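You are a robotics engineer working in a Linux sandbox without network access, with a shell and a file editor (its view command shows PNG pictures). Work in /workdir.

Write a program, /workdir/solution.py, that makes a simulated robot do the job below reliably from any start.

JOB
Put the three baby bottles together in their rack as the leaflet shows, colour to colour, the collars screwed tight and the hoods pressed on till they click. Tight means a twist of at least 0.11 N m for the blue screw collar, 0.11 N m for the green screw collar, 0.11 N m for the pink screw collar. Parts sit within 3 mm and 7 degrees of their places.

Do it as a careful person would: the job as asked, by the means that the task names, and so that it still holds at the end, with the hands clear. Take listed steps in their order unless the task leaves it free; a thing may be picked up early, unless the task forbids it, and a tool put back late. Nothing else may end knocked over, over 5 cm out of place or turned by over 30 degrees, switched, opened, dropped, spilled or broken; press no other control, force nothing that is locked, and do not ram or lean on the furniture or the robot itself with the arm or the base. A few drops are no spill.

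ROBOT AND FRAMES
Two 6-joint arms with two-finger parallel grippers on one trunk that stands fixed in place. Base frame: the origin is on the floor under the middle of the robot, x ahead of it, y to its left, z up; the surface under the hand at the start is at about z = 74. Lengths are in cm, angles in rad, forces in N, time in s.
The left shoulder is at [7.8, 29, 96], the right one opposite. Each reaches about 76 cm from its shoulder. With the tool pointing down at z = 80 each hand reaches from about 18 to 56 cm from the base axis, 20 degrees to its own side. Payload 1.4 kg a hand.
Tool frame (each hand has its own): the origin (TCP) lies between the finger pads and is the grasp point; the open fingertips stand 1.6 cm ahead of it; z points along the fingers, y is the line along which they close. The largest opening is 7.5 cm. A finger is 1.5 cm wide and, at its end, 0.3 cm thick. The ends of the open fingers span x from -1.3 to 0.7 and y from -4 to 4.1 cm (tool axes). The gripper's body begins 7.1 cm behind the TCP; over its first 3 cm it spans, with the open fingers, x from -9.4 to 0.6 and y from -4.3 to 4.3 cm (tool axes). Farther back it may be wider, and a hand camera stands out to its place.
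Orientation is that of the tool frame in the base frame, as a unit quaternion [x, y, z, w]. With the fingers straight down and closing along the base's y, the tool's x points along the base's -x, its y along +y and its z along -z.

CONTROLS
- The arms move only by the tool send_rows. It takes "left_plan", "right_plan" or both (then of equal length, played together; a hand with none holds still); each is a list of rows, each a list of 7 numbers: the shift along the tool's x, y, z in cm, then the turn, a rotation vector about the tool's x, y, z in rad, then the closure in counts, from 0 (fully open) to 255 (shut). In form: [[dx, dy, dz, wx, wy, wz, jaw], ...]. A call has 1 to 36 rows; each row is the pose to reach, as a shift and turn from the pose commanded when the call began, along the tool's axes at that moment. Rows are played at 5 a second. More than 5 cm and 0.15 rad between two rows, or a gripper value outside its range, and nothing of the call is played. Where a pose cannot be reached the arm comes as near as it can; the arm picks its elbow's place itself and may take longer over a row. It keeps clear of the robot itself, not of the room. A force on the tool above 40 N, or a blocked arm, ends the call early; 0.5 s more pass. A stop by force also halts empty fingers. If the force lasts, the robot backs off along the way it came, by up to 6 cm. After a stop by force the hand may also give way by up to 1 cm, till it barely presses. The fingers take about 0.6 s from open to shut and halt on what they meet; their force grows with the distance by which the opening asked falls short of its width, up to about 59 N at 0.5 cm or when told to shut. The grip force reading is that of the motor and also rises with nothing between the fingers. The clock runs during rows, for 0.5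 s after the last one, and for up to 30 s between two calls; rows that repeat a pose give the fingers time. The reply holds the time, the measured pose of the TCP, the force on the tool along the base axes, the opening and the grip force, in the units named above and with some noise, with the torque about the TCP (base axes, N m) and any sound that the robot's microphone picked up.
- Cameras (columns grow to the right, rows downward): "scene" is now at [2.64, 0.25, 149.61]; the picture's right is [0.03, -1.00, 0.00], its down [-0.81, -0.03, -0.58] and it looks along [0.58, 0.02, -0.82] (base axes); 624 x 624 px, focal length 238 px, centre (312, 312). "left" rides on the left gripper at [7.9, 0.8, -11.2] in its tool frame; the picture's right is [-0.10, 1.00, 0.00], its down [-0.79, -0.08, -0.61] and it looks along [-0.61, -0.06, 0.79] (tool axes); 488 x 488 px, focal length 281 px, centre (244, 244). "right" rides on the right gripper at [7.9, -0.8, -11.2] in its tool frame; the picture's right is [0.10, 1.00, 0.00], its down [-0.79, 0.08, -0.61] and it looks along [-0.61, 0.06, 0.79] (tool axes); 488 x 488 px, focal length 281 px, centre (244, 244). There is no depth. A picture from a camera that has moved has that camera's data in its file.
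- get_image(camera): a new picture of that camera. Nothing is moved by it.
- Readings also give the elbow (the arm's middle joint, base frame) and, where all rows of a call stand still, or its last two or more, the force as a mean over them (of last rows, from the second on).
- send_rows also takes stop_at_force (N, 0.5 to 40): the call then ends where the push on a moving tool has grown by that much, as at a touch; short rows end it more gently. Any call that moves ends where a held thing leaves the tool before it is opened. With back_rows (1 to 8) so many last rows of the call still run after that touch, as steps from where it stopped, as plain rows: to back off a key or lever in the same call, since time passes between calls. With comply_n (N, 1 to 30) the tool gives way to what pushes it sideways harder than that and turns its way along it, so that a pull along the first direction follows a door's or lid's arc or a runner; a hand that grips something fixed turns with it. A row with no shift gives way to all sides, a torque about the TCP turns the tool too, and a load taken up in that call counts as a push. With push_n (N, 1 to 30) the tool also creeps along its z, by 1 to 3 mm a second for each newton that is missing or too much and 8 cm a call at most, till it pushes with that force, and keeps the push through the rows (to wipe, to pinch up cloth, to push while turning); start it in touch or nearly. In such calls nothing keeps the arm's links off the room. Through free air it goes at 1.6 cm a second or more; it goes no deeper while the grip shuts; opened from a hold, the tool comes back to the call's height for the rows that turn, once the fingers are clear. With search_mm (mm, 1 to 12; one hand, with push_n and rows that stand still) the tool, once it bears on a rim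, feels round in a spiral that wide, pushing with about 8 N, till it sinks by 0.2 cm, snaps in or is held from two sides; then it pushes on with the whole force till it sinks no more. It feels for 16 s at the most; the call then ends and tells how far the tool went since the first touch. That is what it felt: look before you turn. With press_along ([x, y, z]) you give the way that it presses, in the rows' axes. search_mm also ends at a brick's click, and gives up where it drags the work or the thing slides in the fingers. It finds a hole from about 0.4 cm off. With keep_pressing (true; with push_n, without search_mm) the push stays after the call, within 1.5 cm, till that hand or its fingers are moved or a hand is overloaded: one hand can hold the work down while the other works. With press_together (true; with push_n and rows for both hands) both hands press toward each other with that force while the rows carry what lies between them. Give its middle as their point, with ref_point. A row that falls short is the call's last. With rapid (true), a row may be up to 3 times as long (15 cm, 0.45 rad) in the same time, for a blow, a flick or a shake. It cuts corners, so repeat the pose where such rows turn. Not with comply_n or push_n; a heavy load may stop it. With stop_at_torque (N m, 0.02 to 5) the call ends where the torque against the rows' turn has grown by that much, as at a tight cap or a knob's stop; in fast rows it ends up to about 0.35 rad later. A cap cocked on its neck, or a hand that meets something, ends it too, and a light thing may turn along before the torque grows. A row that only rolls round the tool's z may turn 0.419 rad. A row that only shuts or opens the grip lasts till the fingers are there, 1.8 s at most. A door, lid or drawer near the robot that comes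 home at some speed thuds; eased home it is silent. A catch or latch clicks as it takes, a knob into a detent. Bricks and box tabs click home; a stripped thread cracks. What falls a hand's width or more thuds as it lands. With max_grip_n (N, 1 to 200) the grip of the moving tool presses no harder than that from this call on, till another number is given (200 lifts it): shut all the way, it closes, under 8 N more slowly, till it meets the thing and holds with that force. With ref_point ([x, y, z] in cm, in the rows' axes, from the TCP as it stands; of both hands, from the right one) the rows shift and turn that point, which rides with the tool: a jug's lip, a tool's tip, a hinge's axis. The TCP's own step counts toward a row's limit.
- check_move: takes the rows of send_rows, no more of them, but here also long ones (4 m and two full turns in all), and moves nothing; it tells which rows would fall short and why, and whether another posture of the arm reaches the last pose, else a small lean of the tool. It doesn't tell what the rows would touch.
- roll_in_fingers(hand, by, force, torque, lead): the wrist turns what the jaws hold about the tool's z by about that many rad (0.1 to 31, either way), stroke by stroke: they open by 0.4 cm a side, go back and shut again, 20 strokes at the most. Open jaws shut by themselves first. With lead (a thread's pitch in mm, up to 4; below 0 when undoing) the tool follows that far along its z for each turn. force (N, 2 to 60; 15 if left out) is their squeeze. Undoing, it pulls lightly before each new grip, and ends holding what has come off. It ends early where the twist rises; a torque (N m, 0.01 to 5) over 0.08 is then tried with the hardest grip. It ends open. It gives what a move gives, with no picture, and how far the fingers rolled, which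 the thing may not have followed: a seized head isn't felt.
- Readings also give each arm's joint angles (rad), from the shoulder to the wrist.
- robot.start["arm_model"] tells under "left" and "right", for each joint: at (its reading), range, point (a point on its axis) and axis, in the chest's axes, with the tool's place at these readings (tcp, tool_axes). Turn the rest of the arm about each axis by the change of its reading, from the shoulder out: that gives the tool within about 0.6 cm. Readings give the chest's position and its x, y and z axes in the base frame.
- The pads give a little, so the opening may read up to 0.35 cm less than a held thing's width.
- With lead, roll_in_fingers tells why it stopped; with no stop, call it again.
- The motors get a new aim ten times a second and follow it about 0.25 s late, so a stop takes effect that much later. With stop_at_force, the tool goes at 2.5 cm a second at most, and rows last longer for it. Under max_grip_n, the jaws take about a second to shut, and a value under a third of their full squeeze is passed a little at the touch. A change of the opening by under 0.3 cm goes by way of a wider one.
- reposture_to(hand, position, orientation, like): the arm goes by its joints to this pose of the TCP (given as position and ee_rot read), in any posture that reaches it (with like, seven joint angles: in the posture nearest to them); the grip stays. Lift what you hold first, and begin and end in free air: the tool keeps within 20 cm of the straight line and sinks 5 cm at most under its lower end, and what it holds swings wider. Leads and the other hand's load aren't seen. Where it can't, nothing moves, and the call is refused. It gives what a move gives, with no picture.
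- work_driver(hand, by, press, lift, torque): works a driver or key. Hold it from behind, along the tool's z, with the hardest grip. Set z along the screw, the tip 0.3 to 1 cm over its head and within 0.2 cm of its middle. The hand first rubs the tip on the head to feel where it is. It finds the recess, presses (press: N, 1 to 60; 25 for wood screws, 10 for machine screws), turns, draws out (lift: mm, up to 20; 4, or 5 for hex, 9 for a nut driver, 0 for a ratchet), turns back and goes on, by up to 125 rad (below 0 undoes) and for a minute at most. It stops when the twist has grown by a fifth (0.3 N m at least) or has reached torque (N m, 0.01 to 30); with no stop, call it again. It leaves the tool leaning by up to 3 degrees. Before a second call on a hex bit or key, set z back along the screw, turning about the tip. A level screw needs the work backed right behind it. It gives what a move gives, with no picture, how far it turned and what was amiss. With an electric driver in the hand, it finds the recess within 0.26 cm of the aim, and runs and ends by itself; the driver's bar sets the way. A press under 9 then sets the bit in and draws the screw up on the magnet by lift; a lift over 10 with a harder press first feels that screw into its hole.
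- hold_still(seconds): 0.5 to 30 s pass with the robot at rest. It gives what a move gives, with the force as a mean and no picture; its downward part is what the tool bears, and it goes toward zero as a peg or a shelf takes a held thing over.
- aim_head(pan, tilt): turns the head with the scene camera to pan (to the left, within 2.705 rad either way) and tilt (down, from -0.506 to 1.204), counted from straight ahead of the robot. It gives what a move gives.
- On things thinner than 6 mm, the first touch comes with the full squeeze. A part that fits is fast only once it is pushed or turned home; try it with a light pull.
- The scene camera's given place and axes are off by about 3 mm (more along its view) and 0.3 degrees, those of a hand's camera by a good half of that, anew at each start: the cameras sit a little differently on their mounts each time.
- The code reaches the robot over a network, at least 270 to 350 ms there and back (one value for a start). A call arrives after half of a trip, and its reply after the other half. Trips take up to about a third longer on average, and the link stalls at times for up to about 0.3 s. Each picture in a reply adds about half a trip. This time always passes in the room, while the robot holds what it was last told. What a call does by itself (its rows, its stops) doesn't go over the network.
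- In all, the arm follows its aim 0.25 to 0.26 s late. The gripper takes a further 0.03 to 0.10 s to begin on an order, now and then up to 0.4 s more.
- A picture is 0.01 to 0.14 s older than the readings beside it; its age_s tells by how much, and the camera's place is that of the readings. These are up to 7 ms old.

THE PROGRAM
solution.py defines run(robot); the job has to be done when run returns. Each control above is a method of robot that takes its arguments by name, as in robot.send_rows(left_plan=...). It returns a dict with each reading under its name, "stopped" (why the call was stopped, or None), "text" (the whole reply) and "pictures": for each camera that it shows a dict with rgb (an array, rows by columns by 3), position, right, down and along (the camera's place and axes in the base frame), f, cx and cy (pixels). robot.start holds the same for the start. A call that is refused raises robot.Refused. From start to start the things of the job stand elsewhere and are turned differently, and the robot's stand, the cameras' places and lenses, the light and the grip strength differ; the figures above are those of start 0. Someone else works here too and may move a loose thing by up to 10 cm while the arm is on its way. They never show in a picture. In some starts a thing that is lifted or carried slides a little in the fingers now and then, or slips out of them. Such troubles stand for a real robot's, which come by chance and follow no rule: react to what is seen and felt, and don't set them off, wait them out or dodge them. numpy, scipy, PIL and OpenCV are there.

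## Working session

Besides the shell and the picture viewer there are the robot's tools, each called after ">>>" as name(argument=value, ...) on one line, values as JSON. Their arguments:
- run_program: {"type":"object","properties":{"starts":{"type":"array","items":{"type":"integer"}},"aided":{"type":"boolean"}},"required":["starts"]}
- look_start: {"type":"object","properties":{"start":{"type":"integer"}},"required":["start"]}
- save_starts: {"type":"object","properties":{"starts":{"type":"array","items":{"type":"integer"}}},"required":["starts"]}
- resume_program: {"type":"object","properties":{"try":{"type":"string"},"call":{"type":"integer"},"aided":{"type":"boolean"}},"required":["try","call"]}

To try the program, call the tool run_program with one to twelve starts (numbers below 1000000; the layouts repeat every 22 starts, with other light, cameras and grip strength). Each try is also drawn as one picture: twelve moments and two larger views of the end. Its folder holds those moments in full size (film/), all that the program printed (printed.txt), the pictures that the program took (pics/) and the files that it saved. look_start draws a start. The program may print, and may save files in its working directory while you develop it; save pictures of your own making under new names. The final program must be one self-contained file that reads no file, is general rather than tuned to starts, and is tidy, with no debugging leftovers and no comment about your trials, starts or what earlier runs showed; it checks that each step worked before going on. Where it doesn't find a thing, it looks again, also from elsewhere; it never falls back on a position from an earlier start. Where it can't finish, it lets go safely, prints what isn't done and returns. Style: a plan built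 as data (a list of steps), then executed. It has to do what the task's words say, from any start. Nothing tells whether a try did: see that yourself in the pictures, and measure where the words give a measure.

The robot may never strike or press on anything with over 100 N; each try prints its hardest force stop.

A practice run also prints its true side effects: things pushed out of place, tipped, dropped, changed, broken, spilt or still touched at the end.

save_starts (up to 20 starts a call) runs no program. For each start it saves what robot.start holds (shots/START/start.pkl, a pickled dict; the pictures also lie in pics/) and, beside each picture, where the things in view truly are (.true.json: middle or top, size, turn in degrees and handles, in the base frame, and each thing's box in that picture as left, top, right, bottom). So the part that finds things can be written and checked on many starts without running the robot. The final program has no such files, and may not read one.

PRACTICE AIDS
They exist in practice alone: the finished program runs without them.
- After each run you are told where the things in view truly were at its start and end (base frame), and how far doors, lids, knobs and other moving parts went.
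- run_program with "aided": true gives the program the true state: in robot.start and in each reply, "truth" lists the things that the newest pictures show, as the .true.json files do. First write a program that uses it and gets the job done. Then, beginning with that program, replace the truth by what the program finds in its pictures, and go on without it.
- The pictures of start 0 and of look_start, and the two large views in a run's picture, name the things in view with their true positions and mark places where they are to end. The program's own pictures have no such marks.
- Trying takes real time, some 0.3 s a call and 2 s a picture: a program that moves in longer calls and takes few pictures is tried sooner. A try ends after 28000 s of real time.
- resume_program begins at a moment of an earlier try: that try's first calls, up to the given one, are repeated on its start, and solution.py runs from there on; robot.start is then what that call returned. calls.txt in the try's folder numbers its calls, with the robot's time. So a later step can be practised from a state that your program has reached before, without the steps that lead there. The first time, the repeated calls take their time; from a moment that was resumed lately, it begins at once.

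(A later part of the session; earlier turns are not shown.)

```bash
cd /workdir; cat src/80_job.py src/90_run.py
```

```text
# ---------------------------------------------------------------------------
# The skills: finding, picking, putting, screwing and pressing, each with its check.
# ---------------------------------------------------------------------------

PARTS = Counter([(kind, colour if kind in ("bottle", "collar", "hood") else None)
                 for kind in ("collar", "hood", "insert", "bottle", "teat", "tube") for colour in COLOURS])

# What each part rests on, and how high above the foot of that.
SEATS = {"tube": ("bottle", 2.0), "insert": ("tube", 8.07), "teat": ("tube", 7.97), "collar": ("bottle", 9.3), "hood": ("collar", 1.95)}
THREAD_DEPTH = 0.65
FRONT_EDGE = -22.3

# Rounds of pictures by either hand: a point (from the rack, toward the hand's own side), distance, lean and side.
ROUNDS = [
    [(-7, 10, 40, 0, 0), (-8, 42, 40, 0, 0), (20, 40, 40, 10, 0), (8, 22, 38, 20, 0), (0, 10, 42, 50, 25)],
    [(-14, 22, 30, -10, 0), (-10, 50, 30, 0, -30), (12, 48, 30, 20, -30), (22, 34, 30, 40, 30), (10, 8, 30, 35, 0)],
]
CLOSE_LOOKS = [(34, 5, 0), (30, 30, 35), (30, 30, -35)]

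# The rim that a part has to pass: its height over the seat, the leeway there, and the height below which the part is in.
Rim = namedtuple("Rim", "height leeway passed")
RIMS = {"bottle": Rim(2.0, 0.3, 1.62), "tube": Rim(2.2, 0.5, 2.7), "insert": Rim(0.85, 0.16, 0.45),
        "teat": Rim(1.3, 0.3, 0.55), "collar": Rim(1.0, 0.16, 0.35), "hood": Rim(0.7, 0.2, 0.42)}
DIPS = 10

# Spreads of a pose (cm and rad) after what may have happened to it.
SURVEYED = np.array([0.45, 0.45, 0.12, 0.07, 0.07, 0.07])
NUDGED = np.array([0.25, 0.25, 0.05, 0.04, 0.04, 0.05])
LET_GO = np.array([0.14, 0.14, 0.2, 0.015, 0.015, 0.001])
COCKED = np.array([0.3, 0.3, 0.5, 0.2, 0.2, 0.001])
SEATED = np.array([0.1, 0.1, 0.02, 0.004, 0.004, 0.001])
PINCHED = np.array([0.12, 0.1, 0.12, 0.035, 0.025, 0.035])
CARRIED = np.array([0.02, 0.015, 0.02, 0.005, 0.005, 0.005])
SLID = np.array([0.4, 0.1, 0.4, 0.06, 0.17, 0.06])

GRIPS = {"bottle": 40, "tube": 22, "insert": 35, "teat": 35, "collar": 40, "hood": 35}
SCREW_GRIP, SCREW_PRESS, TIGHT_TWIST = 45, 16, 0.25
HOOD_PRESSES = (8, 14, 20, 26)


def change(a, b, height):
    """How far the point at this height on the axis lies apart in two poses, and how far the axes are turned."""
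    return norm(pos(a @ shift(0, 0, height)) - pos(b @ shift(0, 0, height))), angle_between(a[:3, 2], b[:3, 2])


class Job:
    def __init__(self, robot):
        self.robot, self.world = robot, World(robot)
        self.stacks = {colour: {} for colour in COLOURS}
        self.last_seen = None

    # Finding.

    def survey(self):
        world = self.world
        for arm in world.arms:
            world.park(arm)
        for pan, tilt in ((0, 1.0), (0.25, 0.85), (-0.25, 0.85)):
            self.robot.aim_head(pan=pan, tilt=tilt)
            view = world.view()
            if world.furnish(view):
                return self.search([view])
        raise Trouble("the rack is not to be seen")

    def missing(self):
        return PARTS - Counter((thing.kind, thing.colour) for thing in self.world.things)

    def search(self, views):
        """Look for the missing parts: first where one was last seen, then all over the table."""
        world, rack = self.world, pos(self.world.rack.local)
        tours = [[(arm, rack + [x, y * arm.side, 0], far, lean, turn * arm.side) for arm in world.arms for x, y, far, lean, turn in looks]
                 for looks in ROUNDS]
        if self.last_seen is not None:
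            spot = self.last_seen * [1, 1, 0] + TABLE * UP
            tours.insert(0, [(min(world.arms, key=lambda arm: norm(spot - arm.base)), spot, *look) for look in CLOSE_LOOKS])
        self.last_seen = None
        for tour in tours:
            for arm, *look in tour:
                world.park(arm.partner)
                fit = world.peer(arm, *look)
                views = views[-15:] + [fit.view] * (fit is not None)
            finder = Finder(views, world.furniture, world.things, world.spots(0.6))
            for (kind, colour), count in self.missing().items():
                for thing in finder.find(kind, colour, count, 0.36 if tour is tours[-1] else 0.42):
                    world.add(thing, world.leeway(thing, SURVEYED))
            if not self.missing():
                return

    def forget(self, thing, trouble):
        self.last_seen = thing.middle()
        if thing.holder:
            thing.holder.held = None
        self.world.things.remove(thing)
        raise Trouble(f"the {thing} {trouble}")

    def seek(self, thing, view, radius, least):
        """Move a thing to a clearly better match within radius, if there is one. Returns the score where it then lies."""
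        steps = np.arange(-radius, radius + 0.1, 0.5)
        finder = Finder([view], self.world.furniture, [other for other in self.world.things if other is not thing and not other.holder],
                        thing.middle() + grid(steps, steps, [0]))
        for match in finder.find(thing.kind, thing.colour, 1, max(least, finder.score(thing, [view]) + 0.02)):
            apart, turned = change(thing.local, match.local, thing.shape.height / 2)
            if apart > 0.4 or turned > rad(10):
                thing.local = match.local
                self.world.estimate.reset(thing, thing.scatter(self.world.leeway(thing, NUDGED)))
            finder.known.remove(match)
        return finder.score(thing, [view])

    def confirm(self, arm, thing):
        """Look at a loose part from close by: do it and its neighbours lie as expected?"""
        world = self.world
        before = {other: other.local for other in world.things if other.kind in SHAPES and not other.seated}
        fit = world.look(arm, thing, world.leeway(thing, NUDGED), either_way=True)
        if self.seek(thing, fit.view, 2, 0.36) < 0.33 and self.seek(thing, fit.view, 13, 0.45) < 0.33:
            self.forget(thing, "is not where it was")
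        for other in before:
            if other is not thing and fit.count[other] > 20 and fit.support[other] < 0.35:
                self.seek(other, fit.view, 13, 0.5)
        apart, turned = change(before[thing], thing.local, thing.shape.height / 2)
        return apart < 1 and turned < rad(10) and all(norm(pos(pose) - pos(other.local)) < 2 for other, pose in before.items())

    # Taking a part to its seat.

    def seat_of(self, kind, colour):
        if kind == "bottle":
            return shift(pos(self.world.rack.local @ shift(0, (1 - COLOURS.index(colour)) * RING_PITCH, PLATE.height)))
        under, height = SEATS[kind]
        stack = self.stacks[colour]
        top = [part for part in stack.values() if part.kind != kind][-1]
        return shift(*(stack[under].middle() + top.middle())[:2] / 2, stack[under].local[2, 3] + height)

    def sits(self, thing, colour, above=0.4):
        """Whether a part stands on its seat, or at most so far above it."""
        miss = thing.point(thing.shape.ball[0]) - pos(self.seat_of(thing.kind, colour)) - thing.shape.ball[0] * UP
        return norm(miss[:2]) < 0.7 and -0.8 < miss[2] < above and angle_between(thing.pose()[:3, 2], UP) < rad(8 + 2 * above)

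    def planner(self, thing, colour):
        return Planner(self.world, thing, self.seat_of(thing.kind, colour), list(self.stacks[colour].values()))

    def part_for(self, kind, colour):
        """The part that goes to this seat; like parts are shared out so that their ways are easy."""
        def candidates():
            return [thing for thing in self.world.things if thing.kind == kind and thing.colour in (None, colour) and not thing.seated]

        if not candidates() or self.last_seen is not None:
            self.search([])
        things = candidates()
        if not things:
            raise Trouble(f"no {kind} was found for the {colour} bottle")
        if len(things) == 1:
            return things[0]
        seats = [colour] + [other for other in COLOURS if other != colour and kind not in self.stacks[other] and SEATS[kind][0] in self.stacks[other]]
        costs = [[min(self.planner(thing, seat).cheapest()[0], 15) for thing in things] for seat in seats[:len(things)]]
        return things[linear_sum_assignment(np.multiply(costs, [[1.1]] + [[1]] * (len(costs) - 1)))[1][0]]

    def seat(self, kind, colour):
        thing = self.part_for(kind, colour)
        for _ in range(14):
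            leg = self.planner(thing, colour).first_leg()
            if not thing.holder:
                self.pick(thing, leg)
            elif not leg.final:
                self.set_down(thing, leg)
            elif self.set_in(thing, leg, colour):
                self.stacks[colour][kind] = thing
                return
        raise Trouble(f"the {thing} does not get to its seat")

    def put_aside(self, thing):
        for _ in range(6):
            leg = Planner(self.world, thing).first_leg()
            if not thing.holder:
                self.pick(thing, leg)
            elif self.set_down(thing, leg):
                return
        raise Trouble(f"the {thing} does not get to a free spot")

    def secure(self, kind, colour):
        """Move the parts that could roll over the table's edge farther in, before anything stirs them."""
        for thing in list(self.world.things):
            ball = inv(self.world.rack.local) @ thing.pose() @ shift(0, 0, thing.shape.ball[0]) if thing.kind == kind else None
            if thing.kind == kind and ball[0, 3] < FRONT_EDGE + 2.5 and abs(ball[2, 2]) < 0.8:
                self.put_aside(thing)

    def spread_for(self, arm, tools, width, ignore):
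        """An opening that leaves the fingers room both to the part and to its neighbours."""
        q = arm.solve(np.array(tools)[:, None])[0]
        return min(np.minimum(OPEN, opening(width) + np.array([0, 0.35, 0.7])),
                   key=lambda spread: hindrance(self.world, arm, q, spread, ignore)[0] + 2 * crowding((spread - width) / 2))

    def pick(self, thing, leg):
        world, arm = self.world, leg.arm

        def goal(back=np.inf):
            tool = thing.pose() @ leg.grip
            way = approach(tool, apply(thing.pose(), thing.shape.rims))
            return shift(way * min(1, back / norm(way))) @ tool

        world.park(arm.partner)
        world.travel(arm, goal(), self.spread_for(arm, [goal(0), goal(1.5), goal(3)], leg.width, [thing]))
        if not self.confirm(arm, thing):
            return
        arm.follow(arm.straight(goal(1.2)))
        before = thing.local
        if world.look(arm, thing, world.leeway(thing, 0.2 * NUDGED)).support[thing] < 0.3 or change(before, thing.local, leg.grip[2, 3])[0] > 0.8:
            return arm.withdraw(pos(goal()) - pos(arm.tool()))
        arm.follow(arm.straight(goal(0), 0.5), free=False)
        arm.settle(goal(0), 0.15, 0.12, 2, free=False)
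        arm.close(GRIPS[thing.kind])
        if not max(0.3, leg.width - 0.8) < arm.width < leg.width + 0.5:
            arm.open(opening(max(leg.width, arm.width)))
            arm.withdraw(pos(goal()) - pos(arm.tool()))
            raise Trouble(f"the fingers missed the {thing}")
        world.attach(arm, thing, PINCHED)
        arm.doubt = leg.doubt
        arm.withdraw(LIFT * UP)
        self.check_hold(arm, fresh=True)

    def check_hold(self, arm, before=None, fresh=False):
        """See that the part is still between the fingers, and how it sits there; whether that is as before."""
        thing = arm.held
        before = thing.local if before is None else before
        for _ in range(2):
            support = self.world.look(arm, thing, CARRIED, (SLID, 2.5 * SLID), either_way=fresh).support[thing]
            if arm.width < max(0.3, 0.45 * arm.gripped):
                self.forget(thing, "slipped out of the fingers")
            if support > 0.4:
                apart, turned = change(before, thing.local, thing.shape.height / 2)
                return apart < 0.5 and turned < rad(7)
        raise Trouble(f"the {thing} cannot be made out in the fingers")

    def release(self, arm, pose, spread):
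        """Let go of a part that will come to rest at pose, and lift the hand clear of it."""
        thing = arm.held
        arm.open(self.spread_for(arm, [arm.tool()], arm.width + 0.1, [other for other in self.world.things if other.seated and
                                                                      norm((other.middle() - thing.middle())[:2]) < 2]))
        self.world.detach(arm, pose, spread)
        arm.withdraw((apply(pose, thing.shape.rims)[:, 2].max() + 3.2 - arm.tool()[2, 3]) * UP)

    def set_down(self, thing, leg):
        world, arm = self.world, leg.arm
        world.travel(arm, shift(LIFT * UP) @ leg.target @ inv(thing.local))
        if self.check_hold(arm):
            arm.follow(arm.straight(shift(leg.fall * UP) @ leg.target @ inv(thing.local), 0.7), free=False)
            self.release(arm, leg.rest, world.leeway(Thing(thing.kind, leg.rest), NUDGED))
        return not thing.holder

    def set_in(self, thing, leg, colour):
        """Lower a part into its seat and let go; whether it then sits there."""
        world, arm, planned = self.world, leg.arm, thing.local
        first, *others = STATIONS[thing.kind]

        def goal(back, height):
            return over_seat(self.seat_of(thing.kind, colour) @ leg.target @ inv(thing.local), back, height)

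        world.travel(arm, goal(*first))
        arm.work = thing
        for station in others:
            if not self.check_hold(arm, planned):
                return False
            arm.follow(arm.straight(goal(*station), 1.5))
        if not self.enter(thing, leg, colour, goal):
            arm.withdraw(first[1] * UP)
            if self.check_hold(arm, planned):
                raise Trouble(f"the {thing} does not go into its seat")
            return False
        seat = self.seat_of(thing.kind, colour)
        self.release(arm, seat, LET_GO)
        support = world.look(arm, thing, 0 * LET_GO, (COCKED, 2 * COCKED)).support[thing]
        if support < 0.3 and not thing.clicked:
            self.forget(thing, "did not stay in its seat")
        if thing.clicked or self.sits(thing, colour):
            self.fasten(thing, seat[2, 3])
        return thing.seated

    def enter(self, thing, leg, colour, goal):
        """Dip a part lightly where the opening is likeliest, and anew after each miss; whether it went in."""
        arm, rim, hover, planned = leg.arm, RIMS[thing.kind], STATIONS[thing.kind][-1][1], thing.local
        sight = unit(arm.tool()[:2, :3] @ [-0.61, 0, 0.79])
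        spots = grid(*[np.linspace(-1, 1, 35)] * 2)
        odds = (1 + (spots @ sight / 0.4) ** 2 + (spots @ (sight[::-1] * [1, -1]) / 0.2) ** 2) ** -3
        takes = np.exp(-(norm(spots - spots[:, None]) / rim.leeway) ** 2)

        def offset():
            return thing.point(0) - pos(self.seat_of(thing.kind, colour))

        self.check_hold(arm)
        for _ in range(DIPS):
            aim, (way, turn) = np.r_[spots[(takes @ odds).argmax()], 0], arm.arc(pos(thing.local))
            for _ in range(2):
                before = offset()
                arm.settle(shift(aim + way * (hover - rim.height)) @ goal(0, rim.height), 0.45 * rim.leeway, 0.35, 5, pos(thing.local), way)
                if norm(offset() - before) < 0.6:
                    break
                self.check_hold(arm)
            tried, lowest = offset() - way * (offset()[2] - rim.height), max(leg.fall, rim.height - 0.8) - 0.2
            arm.dip(pos(thing.local), offset()[2] - np.linspace(rim.height + 0.15, lowest, 3 if rim.height - lowest > 0.7 else 2))
            if not self.check_hold(arm, planned):
                return False
            if thing.clicked or self.sits(thing, colour, max(rim.passed, leg.fall + 0.25)):
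                if offset()[2] > leg.fall + 0.4:
                    arm.follow(arm.straight(shift(tried * [1, 1, 0]) @ goal(0, leg.fall + 0.1), 0.5), free=False)
                return True
            odds *= 1 - 0.8 * takes[norm(spots - tried[:2]).argmin()]
            arm.follow(arm.q + np.outer([0.6, 1], turn) * (hover - offset()[2]), rest=0)
        return False

    def fasten(self, thing, height):
        thing.local, thing.seated = shift(*thing.point(thing.shape.ball[0])[:2], height), True
        self.world.estimate.reset(thing, thing.scatter(SEATED))

    # Working on a seated part.

    def stance_at(self, colour, kind, grips, width, spans):
        """The easiest of these grips on a seated part, with an arm and a run of spins that turns clockwise."""
        world, stack, choices = self.world, self.stacks[colour], []
        for arm in world.arms:
            for grip in grips:
                q, costs = effort(arm, shift(pos(stack[kind].local) + np.outer([0, 5], UP))[:, None] @ rot(2, SPINS) @ grip)
                costs += hindrance(world, arm, q, width, list(stack.values()))
                for span in spans:
                    runs = np.arange(len(SPINS))[:, None] - np.arange(span)
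                    worth = costs[runs].max(1) + costs[runs].mean(1) + 100 / span
                    choices.append((worth.min(), arm, grip, runs[worth.argmin()] * SPINS[1]))
        cost, arm, grip, spins = min(choices, key=lambda choice: choice[0])
        if np.isinf(cost):
            raise Trouble(f"no hand gets at the {colour} {kind}")
        world.park(arm.partner)
        return arm, grip, spins

    def screw(self, kind, colour):
        """Turn the collar stroke by stroke, pressing so that the bottle stays put, till it is down and twice resists."""
        world, collar, spread = self.world, self.stacks[colour][kind], 6.8
        arm, grip, spins = self.stance_at(colour, kind, pinch_pose(1.45, 0.7, rad(np.arange(0, 49, 8))), spread, (10, 13, 16, 19, 22))

        def goal(spin, height=0):
            return shift(pos(collar.local) + height * UP) @ rot(2, spin) @ grip

        world.travel(arm, goal(spins[0], 5), spread)
        world.look(arm)
        arm.follow(arm.straight(goal(spins[0])))
        firm, home = 0, self.seat_of(kind, colour)[2, 3] - THREAD_DEPTH
        for _ in range(int(2 * np.pi * 4.5 / (spins[0] - spins[-1]))):
            world.look(arm, collar, [0.03, 0.03, 0.15, 0.005, 0.005, 0])
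            if firm >= 2 and collar.local[2, 3] < home + 0.25:
                self.fasten(collar, home)
                return arm.withdraw(7 * UP)
            arm.settle(goal(spins[0]), 0.15, 0.25, 2)
            arm.close(SCREW_GRIP)
            if abs(arm.width - 2 * collar.shape.radius) > 0.6:
                raise Trouble(f"the fingers missed the {collar}")
            path = arm.solve(goal(spins))[0]
            load = arm.load(path, -SCREW_PRESS * UP)
            arm.send(arm.q + np.outer([0.25, 0.5, 0.75, 1], load[0]))
            arm.follow(path, load, free=False)
            firm = firm + 1 if arm.torque[2] > TIGHT_TWIST else 0
            arm.send(arm.q + np.outer([0.6, 0.3, 0], load[-1]))
            arm.open(spread)
            arm.follow(arm.solve(goal(spins[::-1]))[0])
        raise Trouble(f"the {collar} does not come tight")

    def press(self, kind, colour):
        """Push on the top of the hood with shut fingertips, harder and harder, till it clicks."""
        world, hood = self.world, self.stacks[colour][kind]
        if hood.clicked:
            return
        grips = pinch_pose(hood.shape.height, 1.6, rad(np.arange(0, 49, 8))) @ shift(-0.5, 0, 0)
        arm, grip, (spin,) = self.stance_at(colour, kind, grips, 0, (1,))

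        def goal(height):
            return shift(pos(hood.local) + height * UP) @ rot(2, spin) @ grip

        world.travel(arm, goal(4), 0)
        arm.work = hood
        world.look(arm)
        arm.follow(arm.straight(goal(1.3)))
        arm.settle(goal(1.3), 0.15, 0.3, 2)
        arm.follow(arm.straight(goal(0), 0.4), free=False)
        q, last = arm.solve(goal(-0.2))[0], 0
        for force in HOOD_PRESSES:
            if not hood.clicked:
                arm.follow([q] * 4, np.outer(np.linspace(last, force, 5)[1:], arm.load(q, -UP)), free=False)
                last = force
        arm.withdraw(4 * UP)
        if not hood.clicked:
            raise Trouble(f"the {hood} does not click home")

    def free_hands(self):
        """After trouble: set down what is still held, open the fingers and lift the hands off the work."""
        for arm in self.world.arms:
            if arm.held:
                arm.close(GRIPS[arm.held.kind])
                self.check_hold(arm)
                self.put_aside(arm.held)
            elif arm.tool()[2, 3] < TABLE + 20:
                if arm.jaw == 255:
                    arm.open(opening(arm.width))
                arm.withdraw(5 * UP)

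    def finish(self):
        for arm in self.world.arms:
            self.world.park(arm)
# ---------------------------------------------------------------------------
# The plan, in the leaflet's order, and its execution.
# ---------------------------------------------------------------------------

Step = namedtuple("Step", "skill kind colour")
LAYERS = [("seat", "bottle"), ("seat", "tube"), ("seat", "insert"), ("seat", "teat"),
          ("seat", "collar"), ("screw", "collar"), ("seat", "hood"), ("press", "hood")]
PLAN = [Step("secure", "tube", None)] + [Step(skill, kind, colour) for skill, kind in LAYERS for colour in COLOURS]
ATTEMPTS = 6


def attempt(job, skill, *arguments):
    """Carry out one skill; returns what went wrong, or None."""
    try:
        getattr(job, skill)(*arguments)
    except (Trouble, job.robot.Refused) as trouble:
        return trouble


def execute(job, plan):
    """Work through the plan; a step that fails twice is put off till the end of its layer. Returns the steps not done."""
    waiting, failures, undone = list(plan), Counter(), []
    while waiting:
        step = waiting.pop(0)
        if any(other.colour == step.colour for other in undone):
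            undone.append(step)
        elif trouble := attempt(job, *step):
            print(f"{step.skill} {step.kind} ({step.colour}): {trouble}")
            failures[step] += 1
            if attempt(job, "free_hands"):
                attempt(job, "free_hands")
            if failures[step] == ATTEMPTS:
                undone.append(step)
            else:
                waiting.insert(0 if failures[step] % 2 else sum(other[:2] == step[:2] for other in waiting), step)
    return undone


def run(robot):
    job = Job(robot)
    trouble = attempt(job, "survey")
    if trouble:
        print(f"survey: {trouble}")
    undone = execute(job, PLAN) if job.world.furniture else PLAN
    attempt(job, "finish")
    for step in undone:
        print(f"not done: {step.skill} {step.kind} ({step.colour})")
```

```bash
cd /workdir; cat tmp/x1.py; cat devhook.py; cat tmp/ed.py; cat tmp/dips.py; cat tmp/sum.sh tmp/seg.sh
```

```text
def draw_near(self, thing, force, most):
    world = self.world
    arm = min(world.arms, key=lambda arm: norm(thing.middle() - arm.base))
    out = unit((thing.middle() - arm.base) * [1, 1, 0])
    choices = grid(np.arange(0.5, most + 0.01, 0.15), rad(np.arange(50, 82, 3)), rad([-90, 90]), rad(np.arange(-8, 9, 4)))
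    def goals(choice, back=0, height=0):
        beyond, lean, roll, spin = choice.T
        top = thing.middle() * [1, 1, 0] + (apply(thing.pose(), thing.shape.rims)[:, 2].max() + 0.3 + height) * UP
        return shift(top + np.multiply.outer(beyond - back, out)) @ rot(2, np.arctan2(out[1], out[0]) + spin) @ rot(1, np.pi - lean) @ rot(2, roll) @ shift(0, 0, -1.6)
    def best():
        q, margin = arm.solve(np.array([goals(choices), goals(choices, 6), goals(choices, 0, 2.5)]))
        able = np.flatnonzero(margin.min(0) > 0.03)
        costs = hindrance(world, arm, q[:, able], 0, [thing]) - 2 * choices[able, 0] + 3 * choices[able, 1]
        log('choice', choices[able[costs.argmin()]] * [1, 57.3, 57.3, 57.3], costs.min())
        return choices[able[costs.argmin()]]
    choice = best()
    world.park(arm.partner)
    world.travel(arm, goals(choice, 1, 3.5), 0)
    self.confirm(arm, thing)
    choices = choices[choices[:, 2] == choice[2]]
    choice = best()
    arm.follow(arm.straight(goals(choice, 0, 1.5)))
    arm.settle(goals(choice, 0, 1.5), 0.25, 0.6, 2)
    world.look(arm, thing, world.leeway(thing, 0.2 * NUDGED))
    arm.dip(np.array([0, 0, 1.6]), [1.5, 2.0])
    path = arm.solve(np.array([goals(choice, back) for back in np.linspace(0, 6, 13)]))[0]
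    load = arm.load(path, -force * UP)
    arm.send(arm.q + np.outer([0.3, 0.6, 1], load[0]))
    log('pressed', arm.force, pos(arm.tool() @ shift(0, 0, 1.6)))
    for part in (slice(1, 5), slice(5, 9), slice(9, 13)):
        arm.follow(path[part], load[part], free=False)
        self.robot.get_image(camera=arm.name); 
        log('truth', [(t['name'], t['centre'], t['tilt']) for t in self.robot.truth if kind_of(t['name']) == thing.kind], pos(arm.tool() @ shift(0, 0, 1.6)))
        cv2.imwrite(f'd{self.robot.n}.jpg', self.robot.last['pictures'][arm.name]['rgb'][..., ::-1])
    arm.send(arm.q + np.outer([0.6, 0.3, 0], load[-1]))
    arm.withdraw(4 * UP)
    thing.local = shift(-6 * out) @ thing.local
    self.confirm(arm, thing)
    log('after', thing.middle(), [(t['name'], t['centre'], t['tilt']) for t in self.robot.truth if kind_of(t['name']) == thing.kind])

def run(robot):
    s = os.getcwd().split('start')[-1].split('_')[0]
    job = resume(robot, '035_start' + s, 27, False)
    w = job.world
    far = max((t for t in w.things if t.kind in ('hood', 'collar')), key=lambda t: min(norm((t.middle() - a.base)[:2]) for a in w.arms))
    FOCUS[0] = far; log('SURVEYED far', far, far.middle())
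    try: draw_near(job, far, 3, 2.6)
    except Exception: log(traceback.format_exc())
# ---- development hook ----
import pickle, os, time as _time, traceback, zlib
np.set_printoptions(precision=2, suppress=True, linewidth=200)
import sys as _sys, types as _types
_S = _types.ModuleType('S'); _sys.modules['S'] = _S
for _n, _v in list(globals().items()):
    if isinstance(_v, type) and _v.__module__ == __name__:
        _v.__module__ = 'S'; setattr(_S, _n, _v)
LOG = open('log.txt', 'a', buffering=1)
def log(*a): print(*a, file=LOG)
class Rec:
    def __init__(s, r, n=0): s.r = r; s.start = r.start; s.Refused = r.Refused; s.n = n; s.t = 0; s.truth = None; s.f = open('calls.pkl', 'ab')
    def __getattr__(s, k):
        def call(**a):
            try: r = getattr(s.r, k)(**a)
            except s.Refused as e: log(f'  #{s.n} !! REFUSED', k, e); raise
            s.n += 1; s.t = r.get('time', s.t)
            if r.get('truth') and k == 'get_image': s.truth = r['truth']
            extra = [l for l in r['text'].split('\n') if not l.startswith(('left_', 'right_', 'time', 'chest', 'head', 'left joints', 'right joints', 'taken'))]
            if extra or r.get('stopped'): log(f'  #{s.n} t={s.t} !!', r.get('stopped') or '', *extra)
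            s.last = r
            return r
        return call
def _shared(): return dict(SHAPES, RING=RING, POST=POST, PLATE=PLATE, BOARD=BOARD, LEAFLET=LEAFLET)
def snapshot(obj, name):
    ids = {id(v): k for k, v in _shared().items()}
    class P(pickle.Pickler):
        def persistent_id(s, o): return 'robot' if isinstance(o, Rec) else ids.get(id(o))
    with open(name, 'wb') as f: P(f).dump(obj)
def restore(name, robot=None):
    class U(pickle.Unpickler):
        def persistent_load(s, k): return robot if k == 'robot' else _shared()[k]
    return U(open(name, 'rb')).load()
def overlay(fit, rgb, sc=2):
    v = fit.view; im = cv2.resize(np.ascontiguousarray(rgb[..., ::-1]), None, fx=sc, fy=sc, interpolation=cv2.INTER_CUBIC)
    for t in fit.things:
        P = fit.edges(t)[0]
        if len(P):
            col = (0, 0, 255) if fit.support.get(t, 0) < .5 else (0, 255, 255)
            for a, b in (v.project(P) + .5) * sc:
                if 0 <= a < im.shape[1] - 1 and 0 <= b < im.shape[0] - 1: im[int(b):int(b) + 2, int(a):int(a) + 2] = col
    return im
_follow = Arm.follow
def follow(s, path, load=0.0, *a, **k):
    q0, sag = s.q, s.extra_lead.copy(); _follow(s, path, load, *a, **k)
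    pickle.dump(dict(n=s.robot.n, arm=s.name, q0=q0, path=np.array(path), cmd=s.command, q=s.q, sag=sag, reading=s.reading, load=load, F=s.force, T=s.torque, held=str(s.held)), s.robot.f); s.robot.f.flush()
    d = difference(s.tool(path[-1]), s.tool())
    log(f'  #{s.robot.n} t={s.robot.t} {s.name[0]} {len(path)}r at', pos(s.tool()), 'miss', d[:3], 'dq', np.round((s.q - path[-1]) * 1e3).astype(int), 'F', s.force, 'T', s.torque, 'w', s.width)
Arm.follow = follow
_view = World.view
PIC = [None]
def view(s, arm=None):
    os.makedirs('snap', exist_ok=True); rob = s.robot
    v = _view(s, arm); p = PIC[0] = rob.last['pictures'][arm.name if arm else 'scene']
    snapshot((s, arm, dict(p, rgb=cv2.imencode('.png', p['rgb'])[1]), rob.truth), f'snap/{rob.n:04d}.pkl')
    return v
World.view = view
_commit = Fit.commit
def tilt_of(T): return np.degrees(angle_between(T[:3, 2], UP))
def commit(s):
    _commit(s); w = s.view; rob = ROBOT[0]
    cv2.imwrite(f'snap/{rob.n:04d}.jpg', overlay(s, PIC[0]['rgb']))
    msg = ''
    if w.arm:
        d = w.arm.error_map(w.q) @ s.total[s.estimate.blocks[w.arm]]; msg = f'{w.arm.name[0]} dp {d[:3]} dw {np.degrees(d[3:]).round(1)}'
    moved = [f'{t}:{s.total[s.estimate.blocks[t]][:3]}/{np.degrees(norm(s.total[s.estimate.blocks[t]][3:])):.0f}d s{s.support[t]:.2f}n{s.count[t]}' for t in sorted(s.things, key=lambda t: t is not FOCUS[0]) if t is FOCUS[0] or norm(s.total[s.estimate.blocks[t]][:3]) > .3]
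    log(f'  #{rob.n} LOOK q={s.quality():.2f} n={sum(s.count.values())}', msg, *moved[:3], truth_note(FOCUS[0]))
Fit.commit = commit
ROBOT = [None]; FOCUS = [None]
def kind_of(n): return 'hood' if 'hood' in n else n.split()[-1]
def truth_note(thing):
    if thing is None: return ''
    c = [t for t in ROBOT[0].truth or [] if kind_of(t['name']) == thing.kind and norm(thing.middle() - t['centre']) < 4]
    return ' '.join(f"ERR {thing.middle() - t['centre']} t{tilt_of(thing.pose()):.0f}/{t['tilt']}" for t in c)
def wrap(cls, name, before=None, after=None):
    f = getattr(cls, name)
    def g(*a, **k):
        if before: before(*a)
        r = f(*a, **k)
        if after: after(r, *a)
        return r
    setattr(cls, name, g)
def say(leg): return f"{leg.arm.name} lean {np.degrees(np.arctan2(-leg.grip[2,0],-leg.grip[2,2])):.0f} w{leg.width:.2f} d{leg.doubt:g} final {leg.final} fall {leg.fall:.2f} rest {pos(leg.rest)} t{tilt_of(leg.rest):.0f}"
def focus(j, t, leg, *a, what=''): FOCUS[0] = t; log(what, t, t.middle(), f't{tilt_of(t.pose()):.0f}', say(leg))
for _n in ('pick', 'set_down', 'set_in'): wrap(Job, _n, lambda *a, _n=_n: focus(*a, what=_n.upper()))
for _n in ('screw', 'press'): wrap(Job, _n, lambda j, k, c: FOCUS.__setitem__(0, j.stacks[c][k]))
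wrap(Planner, 'cheapest', after=lambda r, p: r[0] > 7 and log(f'   plan {p.thing} cost {r[0]:.1f} legs {len(r[1])} sites {len(p.sites)}'))
wrap(Job, 'seek', after=lambda r, j, t, v, rad_, least: log(f'   seek {t} r{rad_} -> {r:.2f}', t.middle(), f't{tilt_of(t.pose()):.0f}'))
wrap(Job, 'sits', after=lambda r, j, t, c, *a: log('   sits', r, t, t.middle() - pos(j.seat_of(t.kind, c)) - t.shape.middle, f't{tilt_of(t.pose()):.1f}', *a))
wrap(Arm, 'dip', before=lambda a, p, d: a.held and log('   DIP', np.array(d), 'offset', JOB[0].offset_now(a.held)), after=lambda r, a, p, d: a.held and log('   dipped', JOB[0].offset_now(a.held)))
JOB = [None]; COL = [None]
wrap(Job, 'enter', before=lambda j, t, leg, c, g: (JOB.__setitem__(0, j), COL.__setitem__(0, c)), after=lambda r, j, t, *a: log('   ENTER', t, r))
Job.offset_now = lambda j, t: t.point(0) - pos(j.seat_of(t.kind, COL[0]))
_second = World.second_guess
def second_guess(s, fit, doubted, item, cov, merit, *flip):
    m = merit(fit); r = _second(s, fit, doubted, item, cov, merit, *flip); log(f'   second guess {"FLIP " * len(flip)}{item if isinstance(item, Thing) else "arm"} {m:.2f} ->', f'{merit(r):.2f} TAKEN' if r is not fit else 'kept'); return r
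World.second_guess = second_guess
wrap(Job, 'stance_at', after=lambda r, *a: log('   stance', r[0].name, f'lean {np.degrees(np.arccos(-r[1][2,2])):.0f}', np.degrees(r[2][[0, -1]])))
wrap(Arm, 'close', after=lambda r, a, f: log(f'  #{a.robot.n} closed', a.width, a.robot.last.get(a.name + '_grasp_force')))
wrap(Job, 'search', after=lambda r, j, v: log('FOUND', *[f'{t}{t.middle()[:2].round().astype(int)}t{tilt_of(t.pose()):.0f}' for t in j.world.things if t.kind in SHAPES and not t.seated], 'MISSING', dict(j.missing())))
_attempt = attempt
def attempt(job, skill, *a):
    n = job.robot.n; log('STEP', skill, *a, f'#{n} t={job.robot.t} cpu={_time.process_time():.0f}')
    snapshot((job, (skill, *a)), f'step{n:04d}.pkl')
    r = _attempt(job, skill, *a)
    if r: log('TROUBLE', skill, *a, r); log(''.join(traceback.format_tb(r.__traceback__)[1:]).count('\n') and ' < '.join(f'{f.name}:{f.lineno}' for f in traceback.extract_tb(r.__traceback__) if f.name != 'g'))
    return r
_run = run
def run(robot):
    ROBOT[0] = Rec(robot)
    try: _run(ROBOT[0])
    except Exception as e: log('CRASH', traceback.format_exc()); print('CRASH', repr(e))
    log('END', f't={ROBOT[0].t} cpu={_time.process_time():.0f}', 'MB', __import__('resource').getrusage(0).ru_maxrss // 1024)
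def resume(robot, run_, n, until=None):
    rob = ROBOT[0] = Rec(robot, n); job, step = restore(f'/workdir/runs/{run_}/step{n:04d}.pkl', rob)
    if until is False: return job
    plan = [s for s in PLAN[max(0, (PLAN.index(step) - 1) // 3 * 3 + 1):until] if s.skill != 'seat' and PLAN.index(s) >= PLAN.index(step) or s.skill == 'seat' and s.kind not in job.stacks[s.colour]]
    log('UNDONE', execute(job, plan)); attempt(job, 'finish')
def edit(p, *pairs):
    s=open(p).read()
    for a,b in pairs:
        assert s.count(a)==1,(p,a,s.count(a))
        s=s.replace(a,b)
    open(p,'w').write(s)
def between(p,a,b,new):
    s=open(p).read(); i=s.index(a); j=s.index(b,i) if b else len(s); open(p,'w').write(s[:i]+new+s[j:])
import sys,re,glob,collections
out=collections.defaultdict(list)
for run in sys.argv[1:]:
  for d in sorted(glob.glob(f'/workdir/runs/{run}*')):
    cur=[]
    for l in open(d+'/log.txt'):
        m=re.match(r'\s+sits (\w+) (.*?) \[(.*?)\] t([\d.]+) ([\d.]+)',l)
        if m: cur.append(float(m[3].split()[2]))
        m=re.match(r'\s+ENTER (.*) (\w+)',l)
        if m: out[m[1].split()[-1]].append(d[-2:]+':'+','.join(f'{z:.1f}' for z in cur)+('' if m[2]=='True' else 'X')); cur=[]
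for k,v in out.items(): print(k,' '.join(v))
#!/bin/bash
for d in /workdir/runs/$1*; do echo "== $(basename $d) $(grep ^END $d/log.txt)"; grep -E "^(TROUBLE|CRASH)|!!|FLIP.*TAKEN" $d/log.txt | grep -v "heard: snap" | sed -E 's/  +/ /g' | cut -c1-150 | head -${2:-14}; done
#!/bin/bash
# seg.sh run from to : compact log between call numbers
awk -v a=$2 -v b=$3 '{ if (match($0,/#[0-9]+/)) n=substr($0,RSTART+1,RLENGTH-1)+0; if (n>=a && n<=b) print }' runs/$1/log.txt | sed -E 's/ F \[[^]]*\] T \[[^]]*\]//; s/ dw \[[^]]*\]//; s/ t=[0-9.]+//; s/  +/ /g; s/\[ /[/g; s/ \]/]/g' | cut -c1-${4:-200}
```

```bash
cd /workdir; cat dev.py; cat tmp/te.py; cat tmp/ins.py; cat tmp/re1.py; cat tmp/track.py
```

```text
"""offline helpers"""
import sys; sys.path.insert(0,'/workdir')
import S, pickle, glob, os
from S import *
np.set_printoptions(precision=2, suppress=True, linewidth=200)
def _shared(): return dict(SHAPES, RING=RING, POST=POST, PLATE=PLATE, BOARD=BOARD, LEAFLET=LEAFLET)
def restore(name, robot=None):
    class U(pickle.Unpickler):
        def persistent_load(s, k): return robot if k == 'robot' else _shared()[k]
    return U(open(name, 'rb')).load()
def load(name):
    """world, view (as before the fit), truth"""
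    w, arm, p, truth = restore(name)
    p = dict(p, rgb=cv2.imdecode(p['rgb'], 1)); v = View(p, arm.mount if arm else w.head, arm); v.rgb = p['rgb']
    return w, v, truth
def calls(run):
    out = []
    with open(f'/workdir/runs/{run}/calls.pkl', 'rb') as f:
        while True:
            try: out.append(pickle.load(f))
            except EOFError: return out
def side_view(v, pose, r=3.4, z0=-.5, z1=11.5, k=60):
    """picture resampled on the plane through the thing's axis, facing the camera"""
    eye = apply(inv(pose), v.eye[None])[0]; b = np.arctan2(eye[1], eye[0])
    Z, R = np.meshgrid(np.arange(z1, z0, -1 / k), np.arange(-r, r, 1 / k), indexing='ij')
    d = np.hypot(*eye[:2]); c = abs(R) / d
    a = b + np.sign(R) * np.arccos(c)
    P = np.stack([abs(R) * np.cos(a), abs(R) * np.sin(a), Z], -1)
    px = v.project(apply(pose, P.reshape(-1, 3))).reshape(R.shape + (2,)).astype('f4')
    im = cv2.remap(v.rgb[..., ::-1].copy(), px, None, cv2.INTER_CUBIC)
    for z in range(int(np.ceil(z0)), int(z1) + 1):
        y = int((z1 - z) * k); cv2.line(im, (0, y), (12, y), (0, 255, 255)); cv2.putText(im, str(z), (12, y + 4), 0, .4, (0, 255, 255))
    for x in range(-int(r), int(r) + 1):
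        X = int((x + r) * k); cv2.line(im, (X, 0), (X, 12), (0, 255, 255))
    return im
def kind_of(n): return 'hood' if 'hood' in n else n.split()[-1]
def true_pose(t):
    T = rot(2, rad(t['yaw'])) @ rot(0, rad(t['tilt'])) if t['tilt'] else np.eye(4)
    return shift(t['centre']) @ T @ shift(0, 0, -t['size'][2] / 2)
def survey_dir(s): return glob.glob(f'/workdir/runs/02[23]_start{s}')[0]
def truth_of(s):
    out = []
    for t in pickle.load(open(survey_dir(s) + '/truth.pkl', 'rb')):
        k = kind_of(t['name'])
        if k in SHAPES and not any(kind_of(o['name']) == k and norm(np.array(o['centre']) - t['centre']) < 1.5 for o in out): out.append(t)
    return out
from dev import *
run=sys.argv[1]; ns=[int(x) for x in sys.argv[2].split(',')]; kind=sys.argv[3]
views=[];TT=[]
for n in ns:
    w,v,T=load(f'/workdir/runs/{run}/snap/{n:04d}.pkl'); fit=w.align(v,None); views.append(v); TT+=[t for t in T if kind_of(t['name'])==kind]
U=[]
for t in TT:
    if not any(norm(np.array(t['centre'])-u['centre'])<1 for u in U):U.append(t)
known=[t for t in w.things if t.kind!=kind]
F=Finder(views,w.furniture,known,w.spots(0.6))
probe=Thing(kind,np.eye(4),None)
heights=np.round(-apply(stance_poses(kind)[0],probe.shape.rims)[...,2].min(1)*2)/2
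best=np.max([F.blobs(probe,h)*~F.taken(F.spots+h*UP,probe.shape.ball[1]) for h in set(heights)],0)
peaks=[];b=best.copy()
for _ in range(25):
    i=b.argmax();peaks.append((F.spots[i,:2].round(),round(float(b[i]),2)));b[norm((F.spots-F.spots[i])[:,:2])<2.5]=0
print(*[f'{p}{s}' for p,s in peaks])
ims=[]
for t in U:
    th=Thing(kind,true_pose(t),None);c=th.point(th.shape.ball[0])
    near=norm((F.spots-c)[:,:2])<1.2
    sc,found=F.best_at(kind,None,np.tile(c,(len(heights),1)))
    print(t['centre'],t['tilt'],'blob %.2f'%best[near].max(),'score %.2f'%sc,found.middle(),[round(F.score(found,[v]),2) for v in F.witnesses(c)])
    for v in F.witnesses(c):
        p=v.project(c[None])[0];h=4.5*v.scale(c);k=110/h
        ims.append(cv2.warpAffine(v.rgb[...,::-1].copy(),np.array([[k,0,110-k*p[0]],[0,k,110-k*p[1]]]),(220,220),flags=cv2.INTER_CUBIC))
while len(ims)%3:ims.append(0*ims[0])
cv2.imwrite('m.png',np.vstack([np.hstack(ims[i:i+3]) for i in range(0,len(ims),3)]))
from dev import *
import re
models={'old':[(0, 0), (0.82, 0), (0.97, 0.85), (1.1, 0.85), (1.1, 1.7), (0, 1.7)],
'a':[(0,0),(0.9,0),(0.9,0.87),(1.11,0.87),(1.11,1.75),(0,1.75)],
'b':[(0,0),(0.9,0),(0.9,0.9),(1.13,0.9),(1.13,1.8),(0,1.8)]}
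shapes={k:Lathe(v,ball=(0.9,1.15)) for k,v in models.items()}
res={k:[] for k in models}
for d in sorted(glob.glob('/workdir/runs/034_*'))[int(sys.argv[1])::2]:
    L=open(d+'/log.txt').read().split('\n');last=None;on=False;ns=[]
    for l in L:
        if l.startswith(('SET_IN','PICK','STEP','SET_DOWN')):on=l.startswith('SET_IN insert')
        m=re.match(r'\s+#(\d+) LOOK',l)
        if m:last=int(m.group(1))
        if on and 'DIP' in l: ns.append(last);on=False
    for n in ns[:3]:
        for k,sh in shapes.items():
            w,v,T=load(f'{d}/snap/{n:04d}.pkl')
            t=v.arm.held; mid=t.local@shift(t.shape.middle); t.shape=t.pieces[0].shape=sh; t.local=mid@shift(-sh.middle)
            w.estimate.reset(t,t.scatter([.5,.1,.5,.03,.05,.03]))
            fit=w.align(v,t)
            tr=min([x for x in T if 'insert' in x['name']],key=lambda x:norm(t.middle()-x['centre']))
            b=min([b for b in w.things if b.kind=='tube' and b.seated],key=lambda b:norm(b.middle()-t.middle()))
            tb=[x for x in T if 'tube' in x['name'] and norm(b.middle()-x['centre'])<1.5]
            if not tb:continue
            e=t.middle()-tr['centre']-(b.middle()-tb[0]['centre'])
            s=unit(t.middle()-v.eye)
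            res[k].append([e@s,*e,fit.support[t]])
pickle.dump(res,open(f'ins{sys.argv[1]}.pkl','wb'))
from dev import *
for f,kind,col,sp in [('035_start18/snap/0031','hood','green',.2),('035_start2/snap/0033','hood','green',.2),('035_start5/snap/0032','hood','green',.2),('035_start7/snap/0031','collar','green',.2),('034_start24/snap/1071','hood','green',.2),('034_start22/snap/0065','bottle','green',1)]:
    w,v,T=load(f'/workdir/runs/{f}.pkl')
    t=[t for t in w.things if t.kind==kind and t.colour==col][0]
    fit=w.align(v,t)
    d=v.arm.error_map(v.q)@fit.total[w.estimate.blocks[v.arm]]
    print(f,'q %.2f s %.2f'%(fit.quality(),fit.support[t]),d[:3],np.degrees(d[3:]),fit.total[w.estimate.blocks[t]][:3])
    arm=v.arm
    cov = 0.5 * arm.error_prior() + np.diag(np.r_[np.zeros(21), [0.4] * 3, [0.02] * 3] ** 2)
    fit=w.second_guess(fit,t,arm,cov,Fit.quality)
    d=v.arm.error_map(v.q)@fit.total[w.estimate.blocks[v.arm]]
    print('      2nd q %.2f s %.2f'%(fit.quality(),fit.support[t]),d[:3],np.degrees(d[3:]),fit.total[w.estimate.blocks[t]][:3], 'q',arm.q, 'lead',(arm.command-arm.reading)*1e3)
from dev import *
run, name = sys.argv[1], sys.argv[2]; lo, hi = (int(a) for a in sys.argv[3:5]); last=None
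for f in sorted(glob.glob(f'/workdir/runs/{run}/snap/*.pkl')):
    n=int(f[-8:-4])
    if lo<=n<=hi:
        w, arm, p, truth = restore(f)
        s=' '.join(f"{t['centre']} t{t['tilt']} y{t['yaw']};" for t in truth or [] if name in t['name'])
        if s!=last: print(n, s)
        last=s
```

```bash
cd /workdir; python3 tmp/dips.py 034 | cut -c1-1500; grep -n "SET_IN teat\|ENTER teat" runs/034_start24/log.txt | cut -c1-160 | head
```

```text
bottle 22:1.0 22:1.5 22:0.9 24:0.9 24:1.0 24:1.2 27:1.4 27:1.2 27:1.2 29:1.7,1.4 29:1.1 29:1.6,1.9,2.2,1.9,2.2,1.8,1.2 34:1.5 34:1.3 34:1.3 50:1.5 50:0.8 50:1.6,0.9 55:1.4 55:1.3 55:1.3 63:1.5 63:1.8,1.4 63:1.9,1.4
tube 22:1.5 22:1.5 22:X 22:X 22:X 22:X 22:1.1 22:X 22:X 22:0.9 22:1.2 24:1.4 24:1.9 24:1.3 27:1.2 27:2.0 27:1.4 29:1.3 29:1.3 34:1.2 34:1.9 34:1.2 50:1.4 50:1.3 50:1.2 55:1.4 55:1.3 55:1.0 63:1.3 63:1.8 63:1.3
insert 22:0.2 22:0.1 22:-0.1 24:0.1 24:0.1 24:0.9,0.0 27:0.1 27:0.1 27:0.2 29:0.3 29:0.4 34:0.0 34:0.1 34:0.1 50:-0.0 50:0.3 50:0.2 55:0.5 55:0.2 63:0.5,0.3 63:0.1 63:0.9,0.9,0.9,0.3
teat 22:0.5 24:0.5 24:1.7,0.9,1.0,1.0,2.0,1.1,2.0,1.0,2.0,1.0X 24:0.3 24:0.5 27:0.0 27:0.6,0.5 27:1.0,1.8,0.4 29:1.6,0.6,1.2,1.9,1.9,1.1,1.9,1.0,1.9,1.1X 29:0.6,0.7,1.9,0.1 29:0.9,0.8,1.5,1.9,0.9,1.9,0.0 34:0.9,1.7,0.4 34:0.5 34:0.5 50:0.3 50:0.9,0.3 50:0.9,0.2 55:1.8,0.9,2.0,0.9,2.0,1.1,1.9,0.1 63:0.9,0.6,1.2,1.9,1.0,1.9,1.0,1.9,1.3,1.9X 63:0.1 63:0.3 63:0.9,0.9,0.9,1.6,1.8,0.3
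collar 22:0.7,0.3 24:0.5,0.1 24:0.5,0.6,0.8,1.8,0.2 24:0.5,1.8,0.8,0.4,1.7,0.9,1.7,1.3,1.7,0.9X 24:1.0,0.8,0.4,0.6,1.8,1.1,1.8,1.1,1.8,1.9X 24:0.0 27:0.4,1.0,0.3,0.8,2.0,0.2 27:0.1 27:0.7,0.3 29:0.6,0.7,0.8,0.1 34:0.3 34:0.2 34:0.1 50:1.9,0.5,0.2 50:0.5,0.5,0.1 50:0.1 55:1.9,2.0,0.2 63:0.5,2.0,0.1 63:0.6,0.5,0.6,1.0,0.6,1.9,1.0,0.1 63:0.1
hood 22:0.6,0.1 24:0.9,0.9,0.9,0.8,0.7,0.9,0.4 24:0.6,0.3 27:0.2 27:0.1 29:0.1 34:0.2 34:0.1 34:0.4 50:0.3 50:0.3 50:0.3 55:0.3 63:0.6,0.2 63:0.6 63:0.6
374:SET_IN teat [33.   -1.09 80.29] t0 left lean 18 w3.06 d0 final True fall 0.00 rest [51.21  7.34 84.77] t0
389:   ENTER teat True
406:SET_IN teat [ 36.6  -15.21  80.37] t0 right lean 23 w3.16 d0 final True fall 0.00 rest [51.28 -2.03 84.79] t0
507:   ENTER teat False
533:SET_IN teat [38.03 -1.43 80.36] t0 right lean 24 w3.13 d0 final True fall 0.00 rest [51.28 -2.04 84.79] t0
546:   ENTER teat True
561:SET_IN teat [ 74.55 -44.64  80.28] t0 right lean 57 w3.13 d1.5 final True fall 0.00 rest [ 51.29 -11.34  84.8 ] t0
575:   ENTER teat True
```

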